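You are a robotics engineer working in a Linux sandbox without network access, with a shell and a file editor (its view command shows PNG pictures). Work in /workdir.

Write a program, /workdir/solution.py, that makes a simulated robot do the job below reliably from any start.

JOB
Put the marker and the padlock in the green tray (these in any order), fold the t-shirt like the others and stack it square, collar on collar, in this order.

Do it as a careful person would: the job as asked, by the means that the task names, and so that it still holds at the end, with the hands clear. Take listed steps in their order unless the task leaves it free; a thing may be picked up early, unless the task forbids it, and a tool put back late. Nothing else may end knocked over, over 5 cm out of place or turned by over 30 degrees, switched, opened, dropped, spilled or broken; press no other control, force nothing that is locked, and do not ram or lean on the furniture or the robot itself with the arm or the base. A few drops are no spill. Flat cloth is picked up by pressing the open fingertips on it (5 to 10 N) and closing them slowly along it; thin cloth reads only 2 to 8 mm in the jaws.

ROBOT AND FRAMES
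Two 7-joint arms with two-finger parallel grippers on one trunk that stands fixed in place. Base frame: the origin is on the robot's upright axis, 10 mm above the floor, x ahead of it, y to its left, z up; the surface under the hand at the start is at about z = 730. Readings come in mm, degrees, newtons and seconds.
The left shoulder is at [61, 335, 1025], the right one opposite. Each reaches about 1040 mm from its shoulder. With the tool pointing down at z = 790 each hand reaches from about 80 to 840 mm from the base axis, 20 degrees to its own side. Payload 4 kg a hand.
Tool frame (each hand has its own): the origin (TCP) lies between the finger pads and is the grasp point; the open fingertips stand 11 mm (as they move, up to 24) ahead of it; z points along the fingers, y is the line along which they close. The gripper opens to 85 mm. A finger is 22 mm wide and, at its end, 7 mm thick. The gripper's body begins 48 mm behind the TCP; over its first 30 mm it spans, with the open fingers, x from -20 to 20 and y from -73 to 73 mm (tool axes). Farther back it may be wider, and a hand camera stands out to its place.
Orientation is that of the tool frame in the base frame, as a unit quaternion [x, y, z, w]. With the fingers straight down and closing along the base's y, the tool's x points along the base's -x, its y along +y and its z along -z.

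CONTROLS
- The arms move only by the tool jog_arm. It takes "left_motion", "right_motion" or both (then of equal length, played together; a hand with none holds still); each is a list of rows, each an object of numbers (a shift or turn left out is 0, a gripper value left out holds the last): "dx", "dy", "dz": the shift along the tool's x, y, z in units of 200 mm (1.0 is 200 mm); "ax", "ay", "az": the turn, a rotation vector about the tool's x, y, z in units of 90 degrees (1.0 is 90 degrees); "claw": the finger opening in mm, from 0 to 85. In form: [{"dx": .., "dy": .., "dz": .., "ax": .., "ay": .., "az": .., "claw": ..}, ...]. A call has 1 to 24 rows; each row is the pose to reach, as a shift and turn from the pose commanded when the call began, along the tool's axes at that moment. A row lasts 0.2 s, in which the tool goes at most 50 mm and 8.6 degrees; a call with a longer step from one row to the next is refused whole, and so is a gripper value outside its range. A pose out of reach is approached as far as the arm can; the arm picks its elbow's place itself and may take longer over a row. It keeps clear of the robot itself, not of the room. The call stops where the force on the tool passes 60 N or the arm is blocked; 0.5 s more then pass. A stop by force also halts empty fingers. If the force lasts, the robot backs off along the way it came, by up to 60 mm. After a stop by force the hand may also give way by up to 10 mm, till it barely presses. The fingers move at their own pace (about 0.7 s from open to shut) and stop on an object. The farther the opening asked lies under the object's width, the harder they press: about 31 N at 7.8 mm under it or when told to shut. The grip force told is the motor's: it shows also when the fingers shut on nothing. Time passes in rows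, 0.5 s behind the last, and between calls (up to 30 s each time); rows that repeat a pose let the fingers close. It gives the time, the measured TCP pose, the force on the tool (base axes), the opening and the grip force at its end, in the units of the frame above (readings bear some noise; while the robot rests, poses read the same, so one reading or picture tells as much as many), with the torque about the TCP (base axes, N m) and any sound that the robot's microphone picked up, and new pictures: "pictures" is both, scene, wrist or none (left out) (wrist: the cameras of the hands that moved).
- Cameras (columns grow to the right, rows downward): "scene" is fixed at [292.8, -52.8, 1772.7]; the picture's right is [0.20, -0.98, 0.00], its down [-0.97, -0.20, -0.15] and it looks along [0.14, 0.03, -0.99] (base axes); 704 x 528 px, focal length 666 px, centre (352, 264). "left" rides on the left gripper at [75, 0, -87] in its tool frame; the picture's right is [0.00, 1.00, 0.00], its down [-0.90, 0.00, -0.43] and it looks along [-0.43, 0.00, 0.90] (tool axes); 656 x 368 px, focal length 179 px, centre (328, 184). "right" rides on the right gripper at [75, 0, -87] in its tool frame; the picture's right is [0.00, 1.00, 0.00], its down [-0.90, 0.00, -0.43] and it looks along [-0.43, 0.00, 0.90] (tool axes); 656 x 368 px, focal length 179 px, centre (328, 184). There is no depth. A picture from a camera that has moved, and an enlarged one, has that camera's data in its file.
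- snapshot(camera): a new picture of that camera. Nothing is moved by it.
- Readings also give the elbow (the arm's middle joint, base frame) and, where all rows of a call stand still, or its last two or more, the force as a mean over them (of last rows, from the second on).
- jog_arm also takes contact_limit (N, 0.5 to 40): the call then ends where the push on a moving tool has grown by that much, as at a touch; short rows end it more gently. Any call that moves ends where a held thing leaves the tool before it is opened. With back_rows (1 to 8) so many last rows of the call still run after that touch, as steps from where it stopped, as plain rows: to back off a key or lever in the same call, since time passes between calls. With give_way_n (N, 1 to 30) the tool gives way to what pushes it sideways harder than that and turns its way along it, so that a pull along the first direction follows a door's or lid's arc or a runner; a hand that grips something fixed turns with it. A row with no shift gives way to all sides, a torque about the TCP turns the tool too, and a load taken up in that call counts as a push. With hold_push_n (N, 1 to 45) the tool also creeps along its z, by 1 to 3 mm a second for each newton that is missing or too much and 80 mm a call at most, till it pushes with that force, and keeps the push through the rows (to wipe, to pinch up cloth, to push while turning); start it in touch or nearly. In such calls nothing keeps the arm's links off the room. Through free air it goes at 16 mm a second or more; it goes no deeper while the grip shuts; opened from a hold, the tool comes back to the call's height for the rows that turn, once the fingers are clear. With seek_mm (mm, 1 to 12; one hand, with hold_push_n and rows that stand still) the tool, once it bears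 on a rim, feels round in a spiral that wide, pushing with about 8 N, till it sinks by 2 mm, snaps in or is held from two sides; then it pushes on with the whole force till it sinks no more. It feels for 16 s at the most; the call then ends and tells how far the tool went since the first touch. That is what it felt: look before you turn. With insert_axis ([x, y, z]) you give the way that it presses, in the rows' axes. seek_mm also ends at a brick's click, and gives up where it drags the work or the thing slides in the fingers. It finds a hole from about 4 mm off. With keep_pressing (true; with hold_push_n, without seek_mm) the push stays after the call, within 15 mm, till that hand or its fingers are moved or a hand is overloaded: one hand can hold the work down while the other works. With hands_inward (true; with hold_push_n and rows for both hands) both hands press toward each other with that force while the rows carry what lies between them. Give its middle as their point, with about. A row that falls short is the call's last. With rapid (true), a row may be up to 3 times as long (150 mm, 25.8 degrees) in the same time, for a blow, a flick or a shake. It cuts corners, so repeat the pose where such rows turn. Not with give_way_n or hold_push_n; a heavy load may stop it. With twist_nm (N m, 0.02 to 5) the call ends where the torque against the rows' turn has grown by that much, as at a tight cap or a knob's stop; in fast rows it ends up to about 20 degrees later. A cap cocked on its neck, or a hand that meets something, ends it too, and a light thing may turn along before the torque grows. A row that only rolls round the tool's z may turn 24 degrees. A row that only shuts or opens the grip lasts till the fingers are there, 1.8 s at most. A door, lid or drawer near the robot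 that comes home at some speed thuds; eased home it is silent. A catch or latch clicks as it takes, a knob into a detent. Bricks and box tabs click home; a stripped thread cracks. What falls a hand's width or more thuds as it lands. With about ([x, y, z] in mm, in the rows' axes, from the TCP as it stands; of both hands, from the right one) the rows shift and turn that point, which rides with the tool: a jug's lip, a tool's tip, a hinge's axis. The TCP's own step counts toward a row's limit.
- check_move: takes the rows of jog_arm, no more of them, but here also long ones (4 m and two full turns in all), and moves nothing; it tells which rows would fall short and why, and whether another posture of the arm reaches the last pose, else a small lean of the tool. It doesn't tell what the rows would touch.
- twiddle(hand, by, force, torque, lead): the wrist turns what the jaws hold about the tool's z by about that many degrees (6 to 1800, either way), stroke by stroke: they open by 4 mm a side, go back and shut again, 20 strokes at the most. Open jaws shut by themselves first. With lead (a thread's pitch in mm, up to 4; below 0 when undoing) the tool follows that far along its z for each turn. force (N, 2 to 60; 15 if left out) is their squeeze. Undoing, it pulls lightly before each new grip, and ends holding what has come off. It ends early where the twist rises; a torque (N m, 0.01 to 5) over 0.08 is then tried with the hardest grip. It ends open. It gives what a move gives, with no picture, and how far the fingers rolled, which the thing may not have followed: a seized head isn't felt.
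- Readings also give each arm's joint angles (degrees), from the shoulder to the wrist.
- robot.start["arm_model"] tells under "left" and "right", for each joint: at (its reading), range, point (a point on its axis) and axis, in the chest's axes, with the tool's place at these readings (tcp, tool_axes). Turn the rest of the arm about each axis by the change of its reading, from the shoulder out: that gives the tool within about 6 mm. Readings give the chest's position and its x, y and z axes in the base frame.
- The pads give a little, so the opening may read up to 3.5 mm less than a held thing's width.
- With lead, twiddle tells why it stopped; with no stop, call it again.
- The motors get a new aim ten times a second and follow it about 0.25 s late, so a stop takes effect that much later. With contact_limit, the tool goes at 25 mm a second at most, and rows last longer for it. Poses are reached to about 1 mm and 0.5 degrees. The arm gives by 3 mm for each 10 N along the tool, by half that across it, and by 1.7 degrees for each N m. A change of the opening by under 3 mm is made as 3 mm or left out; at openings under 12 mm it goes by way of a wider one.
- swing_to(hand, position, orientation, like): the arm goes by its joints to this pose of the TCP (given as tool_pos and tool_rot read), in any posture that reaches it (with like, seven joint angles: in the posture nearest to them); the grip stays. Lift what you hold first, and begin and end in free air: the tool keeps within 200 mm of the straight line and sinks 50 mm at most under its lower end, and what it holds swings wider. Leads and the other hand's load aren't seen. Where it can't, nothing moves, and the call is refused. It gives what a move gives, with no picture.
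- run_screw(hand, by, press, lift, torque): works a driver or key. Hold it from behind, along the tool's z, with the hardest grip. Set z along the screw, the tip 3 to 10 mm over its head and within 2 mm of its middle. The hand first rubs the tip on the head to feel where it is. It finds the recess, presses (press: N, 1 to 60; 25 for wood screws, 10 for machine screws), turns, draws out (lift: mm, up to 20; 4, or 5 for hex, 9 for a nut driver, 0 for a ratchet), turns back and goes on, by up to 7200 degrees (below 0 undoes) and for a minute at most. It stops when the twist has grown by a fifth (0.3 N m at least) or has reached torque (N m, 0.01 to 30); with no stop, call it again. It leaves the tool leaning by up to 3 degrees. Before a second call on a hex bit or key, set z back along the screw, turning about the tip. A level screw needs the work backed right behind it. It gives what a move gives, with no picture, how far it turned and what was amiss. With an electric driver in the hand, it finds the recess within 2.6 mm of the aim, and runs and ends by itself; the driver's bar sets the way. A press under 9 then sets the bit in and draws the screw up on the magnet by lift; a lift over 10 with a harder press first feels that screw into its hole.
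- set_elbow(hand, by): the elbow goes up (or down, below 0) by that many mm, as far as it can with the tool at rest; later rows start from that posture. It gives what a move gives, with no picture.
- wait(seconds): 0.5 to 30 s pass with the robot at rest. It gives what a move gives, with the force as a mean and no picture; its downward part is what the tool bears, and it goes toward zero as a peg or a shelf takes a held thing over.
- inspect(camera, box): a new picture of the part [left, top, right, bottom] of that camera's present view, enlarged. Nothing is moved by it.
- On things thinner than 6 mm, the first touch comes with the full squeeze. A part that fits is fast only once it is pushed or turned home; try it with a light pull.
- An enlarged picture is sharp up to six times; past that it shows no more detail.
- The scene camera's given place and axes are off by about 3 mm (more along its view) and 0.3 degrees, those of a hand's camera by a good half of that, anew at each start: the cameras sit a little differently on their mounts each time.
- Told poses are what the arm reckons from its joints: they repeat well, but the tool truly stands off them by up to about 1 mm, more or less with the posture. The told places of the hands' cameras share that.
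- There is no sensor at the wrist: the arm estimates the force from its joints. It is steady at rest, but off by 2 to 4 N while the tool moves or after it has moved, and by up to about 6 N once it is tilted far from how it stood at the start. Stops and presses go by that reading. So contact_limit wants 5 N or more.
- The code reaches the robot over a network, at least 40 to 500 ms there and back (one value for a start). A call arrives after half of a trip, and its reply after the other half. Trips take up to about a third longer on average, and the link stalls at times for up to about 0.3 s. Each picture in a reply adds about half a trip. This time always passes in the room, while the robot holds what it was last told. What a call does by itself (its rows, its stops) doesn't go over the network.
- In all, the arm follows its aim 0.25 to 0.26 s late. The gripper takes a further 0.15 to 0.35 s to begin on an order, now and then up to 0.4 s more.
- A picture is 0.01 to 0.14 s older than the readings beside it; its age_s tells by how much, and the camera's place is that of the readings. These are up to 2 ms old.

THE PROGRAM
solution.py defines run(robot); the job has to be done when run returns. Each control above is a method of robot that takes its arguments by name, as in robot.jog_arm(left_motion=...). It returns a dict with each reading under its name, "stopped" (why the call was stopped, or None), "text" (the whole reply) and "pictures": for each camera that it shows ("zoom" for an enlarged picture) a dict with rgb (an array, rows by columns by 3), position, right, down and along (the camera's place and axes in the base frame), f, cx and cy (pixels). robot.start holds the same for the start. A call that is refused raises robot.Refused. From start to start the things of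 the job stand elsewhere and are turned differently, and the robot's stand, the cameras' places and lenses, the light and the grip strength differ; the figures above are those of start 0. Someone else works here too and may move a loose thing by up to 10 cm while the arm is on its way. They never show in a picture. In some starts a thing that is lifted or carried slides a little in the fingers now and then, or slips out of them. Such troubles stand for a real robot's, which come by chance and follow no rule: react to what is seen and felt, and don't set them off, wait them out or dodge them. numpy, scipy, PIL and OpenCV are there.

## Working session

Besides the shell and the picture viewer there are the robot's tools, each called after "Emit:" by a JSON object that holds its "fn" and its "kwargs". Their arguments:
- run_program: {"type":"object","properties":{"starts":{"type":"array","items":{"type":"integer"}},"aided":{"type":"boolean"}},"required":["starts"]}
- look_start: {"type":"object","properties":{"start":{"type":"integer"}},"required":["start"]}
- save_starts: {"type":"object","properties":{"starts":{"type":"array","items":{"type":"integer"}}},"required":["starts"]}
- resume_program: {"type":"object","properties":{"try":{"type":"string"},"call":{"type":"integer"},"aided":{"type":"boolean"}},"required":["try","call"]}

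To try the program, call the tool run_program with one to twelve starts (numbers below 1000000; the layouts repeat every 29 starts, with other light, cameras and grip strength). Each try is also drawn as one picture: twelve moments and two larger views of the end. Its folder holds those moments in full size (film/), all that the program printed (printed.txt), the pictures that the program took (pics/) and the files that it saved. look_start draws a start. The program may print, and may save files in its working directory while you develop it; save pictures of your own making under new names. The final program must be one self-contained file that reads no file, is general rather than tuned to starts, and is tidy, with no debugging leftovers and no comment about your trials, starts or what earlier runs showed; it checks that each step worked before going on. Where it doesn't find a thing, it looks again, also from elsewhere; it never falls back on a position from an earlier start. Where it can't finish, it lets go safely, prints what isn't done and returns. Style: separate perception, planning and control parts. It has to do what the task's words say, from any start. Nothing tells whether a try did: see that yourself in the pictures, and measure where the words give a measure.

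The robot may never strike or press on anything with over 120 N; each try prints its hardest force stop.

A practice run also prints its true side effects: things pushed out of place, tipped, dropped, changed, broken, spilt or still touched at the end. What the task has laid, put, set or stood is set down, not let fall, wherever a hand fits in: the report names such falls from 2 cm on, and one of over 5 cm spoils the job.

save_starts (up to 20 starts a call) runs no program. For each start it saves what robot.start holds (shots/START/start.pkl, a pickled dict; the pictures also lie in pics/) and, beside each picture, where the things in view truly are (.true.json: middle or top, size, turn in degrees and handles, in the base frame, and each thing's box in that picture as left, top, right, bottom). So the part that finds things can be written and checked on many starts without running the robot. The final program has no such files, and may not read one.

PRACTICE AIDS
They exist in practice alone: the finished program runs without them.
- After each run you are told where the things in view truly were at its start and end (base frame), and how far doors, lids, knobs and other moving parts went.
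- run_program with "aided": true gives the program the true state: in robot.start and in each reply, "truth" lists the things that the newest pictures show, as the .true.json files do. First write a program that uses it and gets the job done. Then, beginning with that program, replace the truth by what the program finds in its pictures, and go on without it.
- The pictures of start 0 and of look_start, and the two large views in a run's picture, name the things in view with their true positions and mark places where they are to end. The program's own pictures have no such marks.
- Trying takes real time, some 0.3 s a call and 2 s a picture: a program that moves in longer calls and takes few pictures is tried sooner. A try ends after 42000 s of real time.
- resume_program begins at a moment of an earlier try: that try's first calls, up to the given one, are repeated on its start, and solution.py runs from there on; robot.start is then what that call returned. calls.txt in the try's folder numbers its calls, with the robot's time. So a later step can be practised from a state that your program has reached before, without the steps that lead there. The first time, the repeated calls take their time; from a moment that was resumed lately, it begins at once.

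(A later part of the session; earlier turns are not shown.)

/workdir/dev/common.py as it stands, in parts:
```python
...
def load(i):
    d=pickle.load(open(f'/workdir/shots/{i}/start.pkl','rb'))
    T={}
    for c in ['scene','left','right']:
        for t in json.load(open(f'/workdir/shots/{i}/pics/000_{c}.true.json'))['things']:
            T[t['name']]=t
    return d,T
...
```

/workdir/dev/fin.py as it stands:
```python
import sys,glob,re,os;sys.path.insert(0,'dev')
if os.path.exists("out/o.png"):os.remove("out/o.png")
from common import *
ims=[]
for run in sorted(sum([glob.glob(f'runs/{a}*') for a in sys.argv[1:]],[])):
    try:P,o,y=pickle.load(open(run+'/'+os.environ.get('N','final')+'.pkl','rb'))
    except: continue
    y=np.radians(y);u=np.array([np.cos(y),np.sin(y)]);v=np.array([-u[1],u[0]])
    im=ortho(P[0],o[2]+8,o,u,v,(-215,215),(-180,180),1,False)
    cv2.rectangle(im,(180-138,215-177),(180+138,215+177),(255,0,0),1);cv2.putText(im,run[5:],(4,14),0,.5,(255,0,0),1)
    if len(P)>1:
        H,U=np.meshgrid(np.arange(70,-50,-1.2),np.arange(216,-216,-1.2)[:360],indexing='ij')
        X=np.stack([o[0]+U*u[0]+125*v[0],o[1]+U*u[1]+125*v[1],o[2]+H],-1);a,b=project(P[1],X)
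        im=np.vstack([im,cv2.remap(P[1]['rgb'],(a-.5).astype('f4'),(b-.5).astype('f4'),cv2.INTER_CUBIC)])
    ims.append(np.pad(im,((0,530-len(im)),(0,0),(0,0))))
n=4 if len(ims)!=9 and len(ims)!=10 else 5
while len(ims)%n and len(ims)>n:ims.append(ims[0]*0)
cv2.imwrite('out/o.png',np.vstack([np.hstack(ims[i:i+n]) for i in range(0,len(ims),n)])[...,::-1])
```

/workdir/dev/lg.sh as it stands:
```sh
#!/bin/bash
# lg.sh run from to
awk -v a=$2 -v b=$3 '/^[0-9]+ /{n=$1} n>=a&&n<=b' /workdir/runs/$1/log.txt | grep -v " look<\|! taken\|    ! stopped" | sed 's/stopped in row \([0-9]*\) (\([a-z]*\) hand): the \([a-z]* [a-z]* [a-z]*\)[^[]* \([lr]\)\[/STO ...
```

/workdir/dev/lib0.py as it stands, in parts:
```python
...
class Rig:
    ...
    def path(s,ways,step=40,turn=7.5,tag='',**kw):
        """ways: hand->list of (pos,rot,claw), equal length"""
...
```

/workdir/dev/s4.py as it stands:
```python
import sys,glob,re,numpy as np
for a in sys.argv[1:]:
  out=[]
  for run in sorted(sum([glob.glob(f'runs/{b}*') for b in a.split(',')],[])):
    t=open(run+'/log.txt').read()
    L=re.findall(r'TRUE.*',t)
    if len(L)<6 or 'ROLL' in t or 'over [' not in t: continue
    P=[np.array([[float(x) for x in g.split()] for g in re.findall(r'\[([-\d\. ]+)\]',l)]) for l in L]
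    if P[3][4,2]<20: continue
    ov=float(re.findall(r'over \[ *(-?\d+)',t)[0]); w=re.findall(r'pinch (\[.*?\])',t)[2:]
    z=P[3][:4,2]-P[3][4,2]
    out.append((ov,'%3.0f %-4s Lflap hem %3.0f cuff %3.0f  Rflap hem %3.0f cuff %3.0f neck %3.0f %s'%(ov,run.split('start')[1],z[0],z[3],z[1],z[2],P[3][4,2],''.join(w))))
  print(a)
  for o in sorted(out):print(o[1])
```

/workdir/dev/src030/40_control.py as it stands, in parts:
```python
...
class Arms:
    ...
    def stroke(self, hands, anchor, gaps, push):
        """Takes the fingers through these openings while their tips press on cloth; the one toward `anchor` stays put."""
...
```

Emit:
{"fn": "run_program", "kwargs": {"starts": [46,111,112,36,110,99,17,24,104,82,11,18], "aided": true}}

```text
start 46: the program ran to its end; ended at 217 s after 113 calls; force stops 0; side effects: none; picture: runs/037_start46/film.png
truly, at the start (base frame, mm): marker middle [327.0, 240.0, 757.0], turned 13.0 degrees; finds top [493.0, 263.0, 752.0], turned -91.0 degrees; padlock middle [359.0, 375.0, 756.0], turned -24.0 degrees; blue t-shirt middle [625.0, -128.0, 750.0], its own corners (two of the hem, then the upper outer ends) [[255.0, -374.0, 749.0], [260.0, 124.0, 749.0], [810.0, 232.0, 749.0], [803.0, -492.0, 749.0]], the middle of its top edge [938.0, -131.0, 749.0], 100% lying open; green tray middle [493.0, 263.0, 763.0], turned -91.0 degrees
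truly, at the end (base frame, mm): marker middle [469.0, 251.0, 761.0], turned -91.0 degrees; finds top [493.0, 263.0, 752.0], turned -91.0 degrees; padlock middle [507.0, 306.0, 760.0], turned 0.0 degrees; blue t-shirt middle [400.0, -571.0, 801.0], its own corners (two of the hem, then the upper outer ends) [[532.0, -545.0, 797.0], [554.0, -605.0, 792.0], [480.0, -532.0, 810.0], [475.0, -553.0, 802.0]], the middle of its top edge [580.0, -566.0, 788.0], 27% lying open; folded blue t-shirt middle [414.0, -574.0, 777.0], turned -88.0 degrees; folded blue t-shirt middle [430.0, -571.0, 757.0], turned -90.0 degrees; green tray middle [493.0, 263.0, 763.0], turned -91.0 degrees
pinch [3.2, 4.3] [13. 12.]
pinch [4.1, 3.5] [15. 14.]
pinch [8.7, 6.7] [11. 12.]
landed 14 6
stacked [-2.  2.  8.] 1.0 373 268
over [ 6. 81.] [  4. 135.] ends 24 12

start 111: the program ran to its end; ended at 241 s after 114 calls; force stops 0; side effects: none; picture: runs/037_start111/film.png
truly, at the start (base frame, mm): marker middle [443.0, 327.0, 750.0], turned -138.0 degrees; finds top [562.0, 257.0, 745.0], turned -95.0 degrees; padlock middle [343.0, 341.0, 749.0], turned -38.0 degrees; blue t-shirt middle [661.0, -143.0, 743.0], its own corners (two of the hem, then the upper outer ends) [[273.0, -358.0, 743.0], [318.0, 138.0, 743.0], [875.0, 201.0, 742.0], [810.0, -520.0, 742.0]], the middle of its top edge [973.0, -172.0, 743.0], 100% lying open; green tray middle [562.0, 257.0, 756.0], turned -95.0 degrees
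truly, at the end (base frame, mm): marker middle [544.0, 274.0, 754.0], turned -95.0 degrees; finds top [563.0, 257.0, 745.0], turned -95.0 degrees; padlock middle [577.0, 217.0, 753.0], turned -5.0 degrees; blue t-shirt middle [417.0, -555.0, 795.0], its own corners (two of the hem, then the upper outer ends) [[577.0, -488.0, 782.0], [562.0, -593.0, 787.0], [507.0, -538.0, 811.0], [486.0, -559.0, 793.0]], the middle of its top edge [592.0, -564.0, 782.0], 27% lying open; folded blue t-shirt middle [425.0, -558.0, 770.0], turned -92.0 degrees; folded blue t-shirt middle [440.0, -557.0, 750.0], turned -94.0 degrees; green tray middle [563.0, 257.0, 756.0], turned -95.0 degrees
pinch [4.3, 3.6] [13. 14.]
pinch [3.6, 2.9] [15. 14.]
pinch [7.9, 6.5] [12. 10.]
landed 22 12
stacked [7. 2. 8.] 0.4 362 271
Not done: folding and stacking the t-shirt (swing_to was refused (it found no way there; nothing moved)).

start 112: the program ran to its end; ended at 230 s after 109 calls; force stops 0; side effects: none; picture: runs/037_start112/film.png
truly, at the start (base frame, mm): marker middle [520.0, 277.0, 752.0], turned 140.0 degrees; finds top [624.0, 110.0, 746.0], turned -95.0 degrees; padlock middle [477.0, 64.0, 750.0], turned -129.0 degrees; blue t-shirt middle [722.0, -291.0, 744.0], its own corners (two of the hem, then the upper outer ends) [[333.0, -504.0, 744.0], [380.0, -9.0, 744.0], [937.0, 52.0, 744.0], [869.0, -669.0, 743.0]], the middle of its top edge [1034.0, -321.0, 744.0], 100% lying open; green tray middle [624.0, 110.0, 757.0], turned -95.0 degrees
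truly, at the end (base frame, mm): marker middle [600.0, 124.0, 756.0], turned 85.0 degrees; finds top [624.0, 110.0, 746.0], turned -95.0 degrees; padlock middle [633.0, 69.0, 754.0], turned 175.0 degrees; blue t-shirt middle [478.0, -704.0, 795.0], its own corners (two of the hem, then the upper outer ends) [[634.0, -663.0, 787.0], [622.0, -767.0, 796.0], [557.0, -708.0, 817.0], [564.0, -705.0, 789.0]], the middle of its top edge [653.0, -715.0, 783.0], 27% lying open; folded blue t-shirt middle [486.0, -705.0, 771.0], turned -94.0 degrees; folded blue t-shirt middle [501.0, -710.0, 751.0], turned -96.0 degrees; green tray middle [624.0, 110.0, 757.0], turned -95.0 degrees
pinch [3.6, 4.1] [11. 13.]
pinch [4.3, 2.8] [12. 18.]
pinch [8.8, 8.4] [9. 9.]
landed 20 12
stacked [5. 6. 8.] 2.7 361 278
over [ 22. 109.] [  9. 121.] ends 9 12

start 36: the program ran to its end; ended at 259 s after 110 calls; force stops 0; side effects: none; picture: runs/037_start36/film.png
truly, at the start (base frame, mm): marker middle [364.0, 250.0, 751.0], turned 7.0 degrees; finds top [531.0, 302.0, 745.0], turned -86.0 degrees; padlock middle [401.0, 337.0, 749.0], turned 138.0 degrees; blue t-shirt middle [691.0, -78.0, 743.0], its own corners (two of the hem, then the upper outer ends) [[341.0, -350.0, 743.0], [308.0, 146.0, 743.0], [850.0, 295.0, 743.0], [897.0, -428.0, 743.0]], the middle of its top edge [1004.0, -58.0, 743.0], 100% lying open; green tray middle [531.0, 302.0, 756.0], turned -86.0 degrees
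truly, at the end (base frame, mm): marker middle [504.0, 282.0, 755.0], turned -87.0 degrees; finds top [530.0, 302.0, 745.0], turned -86.0 degrees; padlock middle [539.0, 340.0, 753.0], turned -176.0 degrees; blue t-shirt middle [505.0, -522.0, 795.0], its own corners (two of the hem, then the upper outer ends) [[620.0, -484.0, 785.0], [660.0, -567.0, 792.0], [580.0, -520.0, 811.0], [582.0, -514.0, 792.0]], the middle of its top edge [677.0, -518.0, 782.0], 28% lying open; folded blue t-shirt middle [518.0, -525.0, 771.0], turned -87.0 degrees; folded blue t-shirt middle [535.0, -526.0, 750.0], turned -88.0 degrees; green tray middle [530.0, 302.0, 756.0], turned -86.0 degrees
pinch [3.7, 3.7] [13. 19.]
pinch [3.7, 4.4] [16. 23.]
pinch [6.5, 6.5] [15. 10.]
landed 18 6
stacked [1. 3. 8.] 1.3 363 285
over [ 21. 121.] [ 7. 77.] ends 13 7

start 110: the program ran to its end; ended at 203 s after 109 calls; force stops 0; side effects: none; picture: runs/037_start110/film.png
truly, at the start (base frame, mm): marker middle [306.0, 391.0, 742.0], turned 48.0 degrees; finds top [519.0, 281.0, 736.0], turned -86.0 degrees; padlock middle [400.0, 233.0, 740.0], turned -106.0 degrees; blue t-shirt middle [679.0, -99.0, 734.0], its own corners (two of the hem, then the upper outer ends) [[328.0, -371.0, 734.0], [296.0, 125.0, 734.0], [838.0, 274.0, 734.0], [884.0, -449.0, 734.0]], the middle of its top edge [991.0, -79.0, 734.0], 100% lying open; green tray middle [519.0, 281.0, 747.0], turned -86.0 degrees
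truly, at the end (base frame, mm): marker middle [499.0, 292.0, 746.0], turned -86.0 degrees; finds top [520.0, 281.0, 736.0], turned -86.0 degrees; padlock middle [540.0, 247.0, 744.0], turned -176.0 degrees; blue t-shirt middle [503.0, -538.0, 785.0], its own corners (two of the hem, then the upper outer ends) [[630.0, -493.0, 774.0], [663.0, -551.0, 778.0], [547.0, -479.0, 796.0], [583.0, -558.0, 782.0]], the middle of its top edge [679.0, -514.0, 773.0], 26% lying open; folded blue t-shirt middle [512.0, -542.0, 762.0], turned -83.0 degrees; folded blue t-shirt middle [527.0, -538.0, 741.0], turned -85.0 degrees; green tray middle [520.0, 281.0, 747.0], turned -86.0 degrees
pinch [3.5, 3.2] [13. 15.]
pinch [3.5, 1.9] [15. 19.]
pinch [7.7, 8.0] [12. 11.]
landed 10 2
stacked [8. 1. 8.] 0.4 365 269
over [ 4. 90.] [  6. 119.] ends 10 12

start 99: the program ran to its end; ended at 257 s after 113 calls; force stops 0; side effects: none; picture: runs/037_start99/film.png
truly, at the start (base frame, mm): marker middle [387.0, 86.0, 751.0], turned -10.0 degrees; finds top [530.0, 196.0, 745.0], turned -86.0 degrees; padlock middle [394.0, 204.0, 749.0], turned 47.0 degrees; blue t-shirt middle [692.0, -183.0, 744.0], its own corners (two of the hem, then the upper outer ends) [[342.0, -457.0, 743.0], [308.0, 40.0, 743.0], [849.0, 190.0, 743.0], [898.0, -532.0, 743.0]], the middle of its top edge [1004.0, -162.0, 743.0], 100% lying open; green tray middle [530.0, 196.0, 756.0], turned -86.0 degrees
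truly, at the end (base frame, mm): marker middle [508.0, 183.0, 755.0], turned -86.0 degrees; finds top [530.0, 196.0, 745.0], turned -86.0 degrees; padlock middle [541.0, 243.0, 753.0], turned 4.0 degrees; blue t-shirt middle [512.0, -627.0, 795.0], its own corners (two of the hem, then the upper outer ends) [[646.0, -604.0, 785.0], [671.0, -669.0, 785.0], [579.0, -571.0, 811.0], [596.0, -650.0, 786.0]], the middle of its top edge [683.0, -600.0, 782.0], 26% lying open; folded blue t-shirt middle [518.0, -624.0, 771.0], turned -84.0 degrees; folded blue t-shirt middle [533.0, -622.0, 750.0], turned -86.0 degrees; green tray middle [530.0, 196.0, 756.0], turned -86.0 degrees
pinch [4.0, 4.0] [13. 12.]
pinch [3.6, 2.8] [14. 17.]
pinch [8.4, 6.4] [11. 10.]
landed 6 12
stacked [5. 0. 8.] 0.0 360 269
over [  3. 118.] [  7. 125.] ends 6 10

start 17: the program ran to its end; ended at 225 s after 113 calls; force stops 0; side effects: none; picture: runs/037_start17/film.png
truly, at the start (base frame, mm): marker middle [328.0, 239.0, 758.0], turned 13.0 degrees; finds top [493.0, 263.0, 753.0], turned -91.0 degrees; padlock middle [359.0, 375.0, 757.0], turned -24.0 degrees; blue t-shirt middle [625.0, -128.0, 751.0], its own corners (two of the hem, then the upper outer ends) [[255.0, -374.0, 751.0], [260.0, 124.0, 751.0], [810.0, 232.0, 750.0], [803.0, -492.0, 750.0]], the middle of its top edge [938.0, -131.0, 750.0], 100% lying open; green tray middle [493.0, 263.0, 764.0], turned -91.0 degrees
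truly, at the end (base frame, mm): marker middle [466.0, 249.0, 763.0], turned -90.0 degrees; finds top [493.0, 263.0, 753.0], turned -91.0 degrees; padlock middle [505.0, 303.0, 761.0], turned 0.0 degrees; blue t-shirt middle [405.0, -576.0, 801.0], its own corners (two of the hem, then the upper outer ends) [[532.0, -550.0, 799.0], [562.0, -644.0, 793.0], [480.0, -542.0, 817.0], [483.0, -579.0, 793.0]], the middle of its top edge [583.0, -584.0, 790.0], 28% lying open; folded blue t-shirt middle [413.0, -573.0, 778.0], turned -90.0 degrees; folded blue t-shirt middle [429.0, -578.0, 758.0], turned -92.0 degrees; green tray middle [493.0, 263.0, 764.0], turned -91.0 degrees
pinch [3.6, 4.0] [13. 16.]
pinch [4.0, 3.1] [15. 16.]
pinch [7.1, 6.3] [12. 12.]
landed 6 12
stacked [ 6. -0.  8.] -0.7 363 273
over [ 5. 25.] [  9. 140.] ends 19 10

start 24: the program ran to its end; ended at 230 s after 117 calls; force stops 0; side effects: none; picture: runs/037_start24/film.png
truly, at the start (base frame, mm): marker middle [443.0, 327.0, 740.0], turned -138.0 degrees; finds top [562.0, 257.0, 734.0], turned -95.0 degrees; padlock middle [343.0, 341.0, 738.0], turned -38.0 degrees; blue t-shirt middle [661.0, -143.0, 733.0], its own corners (two of the hem, then the upper outer ends) [[273.0, -358.0, 732.0], [318.0, 138.0, 732.0], [875.0, 201.0, 732.0], [810.0, -520.0, 732.0]], the middle of its top edge [973.0, -172.0, 732.0], 100% lying open; green tray middle [562.0, 257.0, 745.0], turned -95.0 degrees
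truly, at the end (base frame, mm): marker middle [594.0, 247.0, 744.0], turned -100.0 degrees; finds top [562.0, 257.0, 734.0], turned -95.0 degrees; padlock middle [553.0, 301.0, 742.0], turned -5.0 degrees; blue t-shirt middle [408.0, -557.0, 784.0], its own corners (two of the hem, then the upper outer ends) [[541.0, -552.0, 778.0], [563.0, -642.0, 775.0], [483.0, -521.0, 792.0], [489.0, -577.0, 776.0]], the middle of its top edge [578.0, -558.0, 771.0], 27% lying open; folded blue t-shirt middle [421.0, -560.0, 760.0], turned -93.0 degrees; folded blue t-shirt middle [435.0, -560.0, 740.0], turned -95.0 degrees; green tray middle [562.0, 257.0, 745.0], turned -95.0 degrees
Trying again: the jaws read 0.0 mm, which is not the padlock.
pinch [4.5, 3.5] [14. 16.]
pinch [2.9, 3.2] [17. 19.]
pinch [7.0, 6.4] [12. 11.]
landed 14 8
stacked [-1.  4.  8.] 2.1 358 272
over [ 17. 125.] [  8. 118.] ends 11 6

start 104: the program ran to its end; ended at 241 s after 113 calls; force stops 0; side effects: none; picture: runs/037_start104/film.png
truly, at the start (base frame, mm): marker middle [328.0, 239.0, 743.0], turned 13.0 degrees; finds top [493.0, 263.0, 737.0], turned -91.0 degrees; padlock middle [359.0, 375.0, 741.0], turned -24.0 degrees; blue t-shirt middle [625.0, -128.0, 736.0], its own corners (two of the hem, then the upper outer ends) [[255.0, -374.0, 735.0], [260.0, 124.0, 735.0], [810.0, 232.0, 735.0], [803.0, -492.0, 735.0]], the middle of its top edge [938.0, -131.0, 735.0], 100% lying open; green tray middle [493.0, 263.0, 748.0], turned -91.0 degrees
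truly, at the end (base frame, mm): marker middle [469.0, 255.0, 747.0], turned -90.0 degrees; finds top [493.0, 263.0, 737.0], turned -91.0 degrees; padlock middle [508.0, 306.0, 745.0], turned 0.0 degrees; blue t-shirt middle [404.0, -576.0, 787.0], its own corners (two of the hem, then the upper outer ends) [[528.0, -555.0, 780.0], [566.0, -648.0, 777.0], [484.0, -542.0, 797.0], [496.0, -557.0, 788.0]], the middle of its top edge [579.0, -571.0, 774.0], 27% lying open; folded blue t-shirt middle [413.0, -576.0, 763.0], turned -90.0 degrees; folded blue t-shirt middle [429.0, -582.0, 742.0], turned -92.0 degrees; green tray middle [493.0, 263.0, 748.0], turned -91.0 degrees
pinch [4.4, 4.4] [14. 12.]
pinch [3.6, 2.8] [15. 15.]
pinch [6.8, 6.0] [13. 11.]
landed 6 0
stacked [6. 2. 8.] 1.2 358 270
over [ 13. 114.] [  9. 133.] ends 5 12

start 82: the program ran to its end; ended at 207 s after 109 calls; force stops 0; side effects: none; picture: runs/037_start82/film.png
truly, at the start (base frame, mm): marker middle [443.0, 327.0, 740.0], turned -138.0 degrees; finds top [562.0, 257.0, 734.0], turned -95.0 degrees; padlock middle [343.0, 341.0, 738.0], turned -38.0 degrees; blue t-shirt middle [661.0, -144.0, 732.0], its own corners (two of the hem, then the upper outer ends) [[273.0, -358.0, 732.0], [318.0, 137.0, 732.0], [876.0, 200.0, 732.0], [810.0, -521.0, 732.0]], the middle of its top edge [973.0, -172.0, 732.0], 100% lying open; green tray middle [562.0, 257.0, 745.0], turned -95.0 degrees
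truly, at the end (base frame, mm): marker middle [539.0, 275.0, 744.0], turned -96.0 degrees; finds top [562.0, 257.0, 734.0], turned -95.0 degrees; padlock middle [575.0, 218.0, 742.0], turned -5.0 degrees; blue t-shirt middle [416.0, -561.0, 784.0], its own corners (two of the hem, then the upper outer ends) [[555.0, -536.0, 789.0], [567.0, -612.0, 778.0], [493.0, -526.0, 798.0], [514.0, -555.0, 788.0]], the middle of its top edge [591.0, -565.0, 771.0], 26% lying open; folded blue t-shirt middle [423.0, -561.0, 760.0], turned -93.0 degrees; folded blue t-shirt middle [438.0, -562.0, 739.0], turned -95.0 degrees; green tray middle [562.0, 257.0, 745.0], turned -95.0 degrees
pinch [4.4, 3.9] [13. 12.]
pinch [4.4, 5.3] [14. 16.]
pinch [8.1, 8.1] [ 9. 10.]
landed 8 0
stacked [7. 1. 8.] 0.2 361 267
over [  4. 101.] [  7. 118.] ends 7 13

start 11: the program ran to its end; ended at 236 s after 114 calls; force stops 0; side effects: none; picture: runs/037_start11/film.png
truly, at the start (base frame, mm): marker middle [388.0, 97.0, 741.0], turned 15.0 degrees; finds top [527.0, 163.0, 735.0], turned -90.0 degrees; padlock middle [376.0, 218.0, 739.0], turned -2.0 degrees; blue t-shirt middle [661.0, -228.0, 733.0], its own corners (two of the hem, then the upper outer ends) [[293.0, -475.0, 733.0], [295.0, 22.0, 733.0], [845.0, 134.0, 733.0], [842.0, -590.0, 732.0]], the middle of its top edge [974.0, -229.0, 733.0], 100% lying open; green tray middle [527.0, 163.0, 746.0], turned -90.0 degrees
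truly, at the end (base frame, mm): marker middle [503.0, 153.0, 745.0], turned -90.0 degrees; finds top [527.0, 163.0, 735.0], turned -90.0 degrees; padlock middle [543.0, 205.0, 743.0], turned 0.0 degrees; blue t-shirt middle [457.0, -678.0, 785.0], its own corners (two of the hem, then the upper outer ends) [[604.0, -651.0, 779.0], [578.0, -732.0, 791.0], [535.0, -637.0, 795.0], [524.0, -689.0, 783.0]], the middle of its top edge [629.0, -661.0, 772.0], 26% lying open; folded blue t-shirt middle [464.0, -676.0, 761.0], turned -88.0 degrees; folded blue t-shirt middle [479.0, -675.0, 740.0], turned -90.0 degrees; green tray middle [527.0, 163.0, 746.0], turned -90.0 degrees
pinch [4.3, 3.9] [12. 14.]
pinch [3.5, 3.5] [13. 23.]
pinch [8.2, 7.0] [12. 12.]
landed 14 0
stacked [5. 3. 8.] 1.4 360 272
over [12. 93.] [  8. 123.] ends 8 10

start 18: the program ran to its end; ended at 235 s after 116 calls; force stops 0; side effects: none; picture: runs/037_start18/film.png
truly, at the start (base frame, mm): marker middle [376.0, 141.0, 745.0], turned -8.0 degrees; finds top [575.0, 166.0, 739.0], turned -95.0 degrees; padlock middle [433.0, 232.0, 743.0], turned 7.0 degrees; blue t-shirt middle [673.0, -235.0, 737.0], its own corners (two of the hem, then the upper outer ends) [[285.0, -448.0, 737.0], [331.0, 47.0, 737.0], [888.0, 109.0, 737.0], [821.0, -612.0, 736.0]], the middle of its top edge [985.0, -264.0, 737.0], 100% lying open; green tray middle [575.0, 166.0, 750.0], turned -95.0 degrees
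truly, at the end (base frame, mm): marker middle [547.0, 154.0, 749.0], turned -95.0 degrees; padlock middle [590.0, 206.0, 747.0], turned -5.0 degrees; blue t-shirt middle [423.0, -668.0, 789.0], its own corners (two of the hem, then the upper outer ends) [[541.0, -670.0, 789.0], [559.0, -748.0, 786.0], [510.0, -679.0, 809.0], [510.0, -701.0, 781.0]], the middle of its top edge [598.0, -668.0, 776.0], 27% lying open; folded blue t-shirt middle [437.0, -670.0, 764.0], turned -93.0 degrees; folded blue t-shirt middle [452.0, -668.0, 744.0], turned -94.0 degrees; green tray middle [575.0, 166.0, 750.0], turned -95.0 degrees
pinch [4.0, 4.0] [13. 18.]
pinch [3.6, 2.8] [15. 20.]
pinch [7.2, 6.8] [10. 11.]
landed 16 0
stacked [0. 5. 8.] 2.2 363 274
Not done: folding and stacking the t-shirt (swing_to was refused (it found no way there; nothing moved)).
```

```bash
cd /workdir && r=$(ls runs | tail -1 | cut -c1-3); python dev/s4.py $r; grep -c "stroke.*stopped" runs/$r*/log.txt | grep -v ":0"
```

```text
037
  3 99   Lflap hem   6 cuff  84  Rflap hem  -1 cuff 114 neck  53 [8.4, 6.4]
  4 110  Lflap hem   9 cuff  88  Rflap hem  13 cuff 132 neck  41 [7.7, 8.0]
  4 82   Lflap hem  11 cuff  83  Rflap hem  12 cuff 116 neck  45 [8.1, 8.1]
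  5 17   Lflap hem  10 cuff  91  Rflap hem   6 cuff 122 neck  45 [7.1, 6.3]
  6 46   Lflap hem  11 cuff  84  Rflap hem  10 cuff 111 neck  45 [8.7, 6.7]
 12 11   Lflap hem   7 cuff  84  Rflap hem   0 cuff 109 neck  49 [8.2, 7.0]
 13 104  Lflap hem   8 cuff  80  Rflap hem   1 cuff 114 neck  44 [6.8, 6.0]
 17 24   Lflap hem   5 cuff  84  Rflap hem  -9 cuff 109 neck  50 [7.0, 6.4]
 21 36   Lflap hem  15 cuff  80  Rflap hem  10 cuff  97 neck  44 [6.5, 6.5]
 22 112  Lflap hem  -3 cuff  73  Rflap hem  10 cuff 101 neck  50 [8.8, 8.4]
```

```bash
cd /workdir && python - <<'E'
import sys,glob,json;sys.path[:0]=['dev']
from common import *
n=0
for k in range(29):
    for c in ('scene','right'):
        for t in json.load(open(f'shots/{k}/pics/000_{c}.true.json'))['things']:
            if 'folded' in t['name'] and n<3: print(k,t);n+=1
E
dev/lg.sh 037_start111 90 104 150 | grep -v TRUE; grep -h "^strip" runs/0{29,30,37}*/log.txt | awk '{h+=$6-$7; s+=$9-$10; n++} END {print h/n, s/n}'; python dev/fin.py 037_start11 037_start18 037_start24 037_start36 037_start104
```

```text
90 move<travel<view<view_pile<<lambda><perc 4 t=198.1 r[ 397 -489 1090] F[ 1 2 -3] w85.1 q[-63 12 -47 84 9 88 14]
stacked [7 2 8] 0.4 362 271
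92 move<travel<view<final_views<check_stack 2 t=199.8 r[ 398 -438 1111] F[ 1 3 -2] w85.1 q[-58 9 -48 83 7 90 9]
94 move<final_views<check_stack<fold_and_st 12 t=203.8 r[ 438 -149 980] F[ 2 2 -1] w85.1 q[ 39 32 -5 78 23 92 -140]
95 move<travel<view<final_views<check_stack 5 t=207.4 r[ 436 -180 801] F[ 2 3 -2] w85.1 q[ 42 70 -16 71 44 104 -163]
98 move<travel<view<measure<h_pat<fold_and_ 14 t=209.8 r[ 429 -208 855] F[ 2 2 -4] w85.1 q[ 37 51 -20 94 48 90 -151]
 ! short 230.23934485466543 3
99 move<travel<view<measure<h_pat<fold_and_ 11 t=210.7 r[ 429 -208 855] F[ 2 2 -4] w85.1 q[ 37 51 -20 94 48 90 -151]
 ! short 230.41606701617386 1
100 move<travel<view<measure<h_pat<fold_and_ 11 t=211.7 r[ 429 -208 855] F[ 2 2 -4] w85.1 q[ 37 51 -20 94 48 90 -151]
 ! short 230.41606701617386 1
101 move<travel<view<measure<h_pat<fold_and_ 11 t=212.6 r[ 429 -208 855] F[ 2 2 -4] w85.1 q[ 37 51 -20 94 48 90 -151]
 ! short 230.41606701617386 1
Not done: folding and stacking the t-shirt (swing_to was refused (it found no way there; nothing moved)).
102 move<travel<stand_back<tidy_up 1 t=213.8 l[ 370 120 1080] F[-0 1 -1] w85.1 q[ 51 8 21 87 -3 85 -30]
103 move<travel<stand_back<tidy_up 11 t=214.7 r[ 428 -209 856] F[ 1 3 -4] w85.1 q[ 37 51 -20 94 48 90 -151]
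 ! short 299.9922163985533 1
104 move<travel<stand_back<tidy_up 11 t=215.7 r[ 428 -209 856] F[ 1 3 -4] w85.1 q[ 37 51 -20 94 48 90 -151]
 ! short 300.05591559602203 1
267.231 262.423
```

View /workdir/out/o.png

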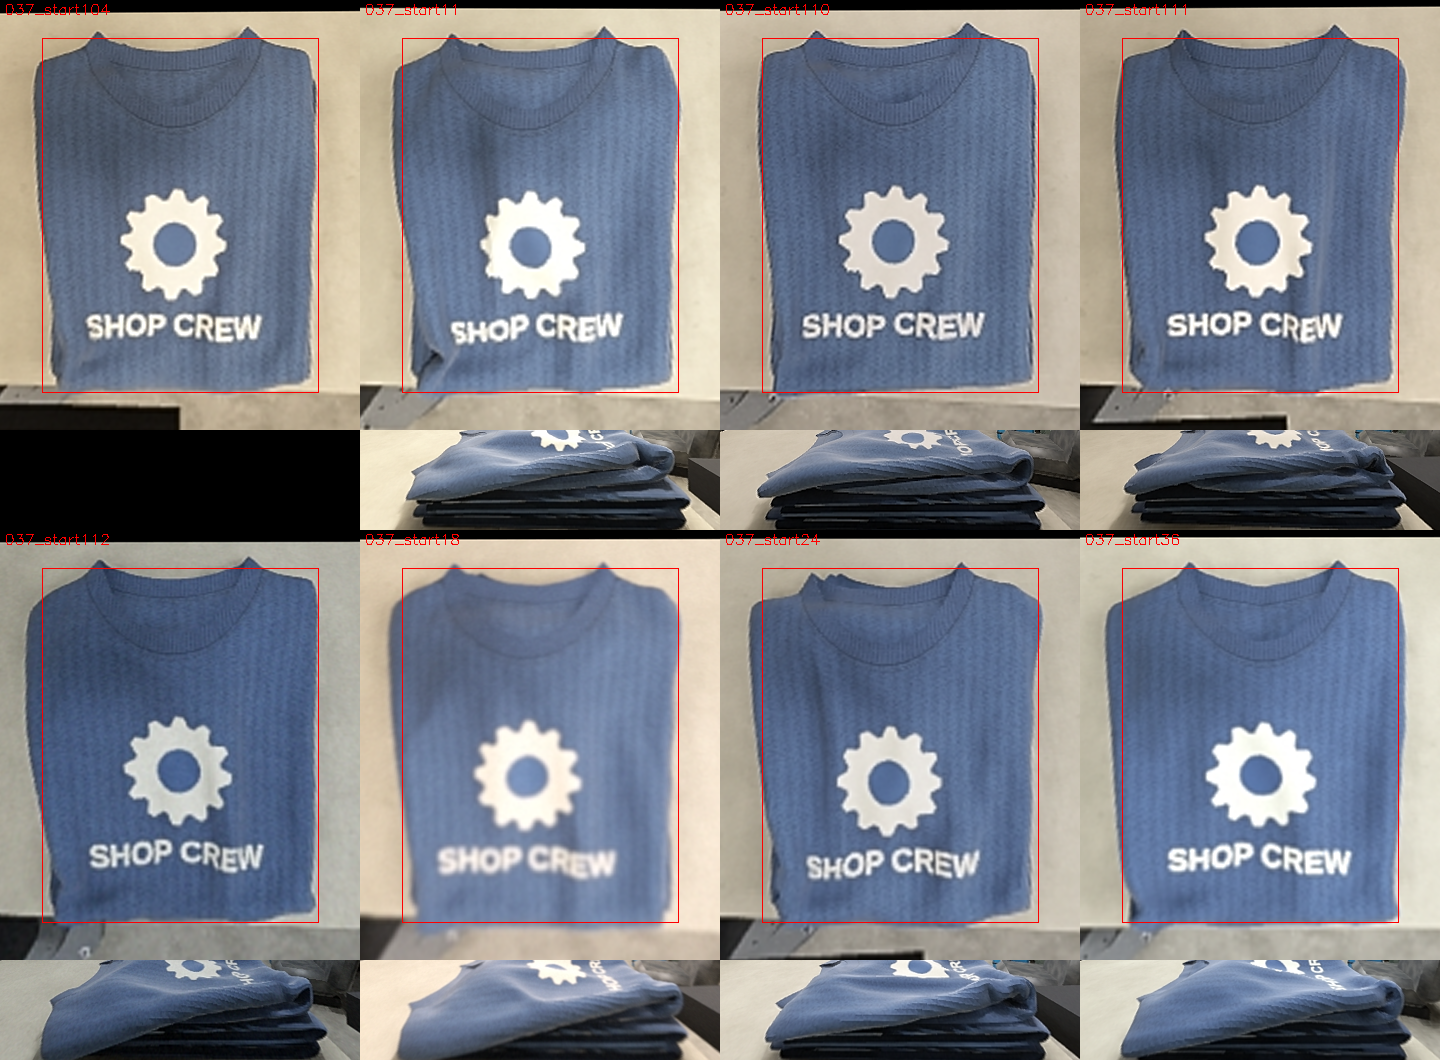

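```bash
cd /workdir && for s in 89 90 112 111; do grep "slide_pile\|^slide\|^pile" runs/030_start$s/log.txt | sed 's/ wall [0-9]*//; s/\. / /g; s/\.\]/]/g; s/  */ /g; s/move<slide_pile<\([a-z_]*\)[^ ]*/\1/' | cut -c1-110; done; N=returned python dev/fin.py 030_start89 030_start90 030_start111 030_start112; python -c "
import cv2;cv2.imwrite('out/o.png',cv2.imread('out/o.png')[:430])"
```

```text
pile [ 566 -735 778] 5.5 353 277
slide 230.0
66 stack 19 t=139.7 r[ 594 -915 748] F[-0 0 -0] w64.4 q[-46 75 9 26 -9 66 -34]
67 stack 22 t=144.7 r[ 568 -659 749] F[-1 -6 7] w65.1 q[-28 55 9 70 -9 54 -46]
68 stack 4 t=146.2 r[ 569 -675 864] F[ 1 -0 -0] w64.4 q[-30 50 10 59 -8 73 -45]
pile [ 551 -512 776] 3.9 355 276
104 tidy_up 14 t=216.8 r[ 546 -329 742] F[-1 0 -1] w63.9 q[ -8 46 -12 98 13 38 -97]
105 tidy_up 22 t=221.7 r[ 563 -590 742] F[-0 0 0] w63.9 q[-36 53 -15 80 16 49 -70]
106 tidy_up 4 t=223.9 r[ 563 -570 870] F[-0 0 0] w63.9 q[-35 42 -17 74 13 65 -70]
pile [ 413 -762 776] -6.5 353 277
slide 250.0
74 stack 20 t=171.6 r[ 399 -944 743] F[-0 -2 -3] w64.5 q[-62 71 -3 34 4 74 -37]
75 stack 24 t=178.0 r[ 432 -669 748] F[-1 -5 11] w63.5 q[-45 45 -4 95 5 40 -59]
76 stack 4 t=179.5 stopped in row 4 (right hand): the held thing left the tool; the commanded pose is now the 
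77 stack 1 t=180.5 r[ 430 -684 869] F[ 0 -1 -1] w64.5 q[-48 36 -6 86 4 58 -56]
pile [ 444 -525 775] -6.3 352 282
113 tidy_up 16 t=263.3 r[ 470 -342 739] F[-0 -0 -2] w64.5 q[ -18 42 -23 113 30 32 -122]
114 tidy_up 24 t=268.9 r[ 442 -621 740] F[-0 2 -1] w64.5 q[-55 48 -28 98 32 42 -86]
115 tidy_up 4 t=270.6 r[ 444 -601 869] F[-0 -1 -2] w64.5 q[-58 35 -35 95 24 57 -82]
pile [ 480 -702 788] -4.8 353 277
slide 245.0
66 stack 20 t=143.5 r[ 470 -881 747] F[ 1 0 -0] w64.4 q[-50 68 10 41 -10 72 -38]
67 stack 23 t=148.8 r[ 497 -610 747] F[ 1 -2 1] w64.4 q[-27 47 10 91 -10 43 -54]
68 stack 4 t=151.0 r[ 494 -629 876] F[ 2 -0 0] w64.4 q[-28 37 12 83 -8 61 -54]
pile [ 501 -455 788] -1.6 352 272
104 tidy_up 15 t=222.6 r[ 513 -276 747] F[ 0 -0 1] w64.0 q[ -7 44 -21 104 24 37 -120]
105 tidy_up 23 t=227.9 r[ 506 -551 747] F[2 1 1] w64.0 q[-42 48 -25 95 27 43 -87]
106 tidy_up 4 t=229.4 r[ 506 -532 876] F[-0 0 -0] w64.0 q[-43 36 -30 90 20 60 -84]
pile [ 422 -556 780] -4.7 354 277
slide 120.0
66 stack 18 t=141.8 r[ 416 -739 746] F[-0 3 -3] w64.1 q[-44 49 10 86 -10 46 -38]
67 stack 13 t=145.1 r[ 428 -588 746] F[ 2 0 -2] w64.1 q[-29 41 9 106 -11 34 -50]
68 stack 4 t=146.7 r[ 425 -609 876] F[ 2 -0 -1] w64.1 q[-29 29 13 97 -8 55 -50]
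pile [ 428 -434 780] -1.9 353 272
112 tidy_up 15 t=246.4 r[ 442 -255 746] F[ 2 1 -3] w64.4 q[ 6 37 -8 117 11 26 -114]
113 tidy_up 13 t=249.8 r[ 437 -406 747] F[1 2 0] w64.4 q[-19 37 -11 118 15 26 -95]
114 tidy_up 4 t=251.5 r[ 438 -384 876] F[ 1 2 -3] w64.4 q[-20 22 -15 111 7 49 -90]
```

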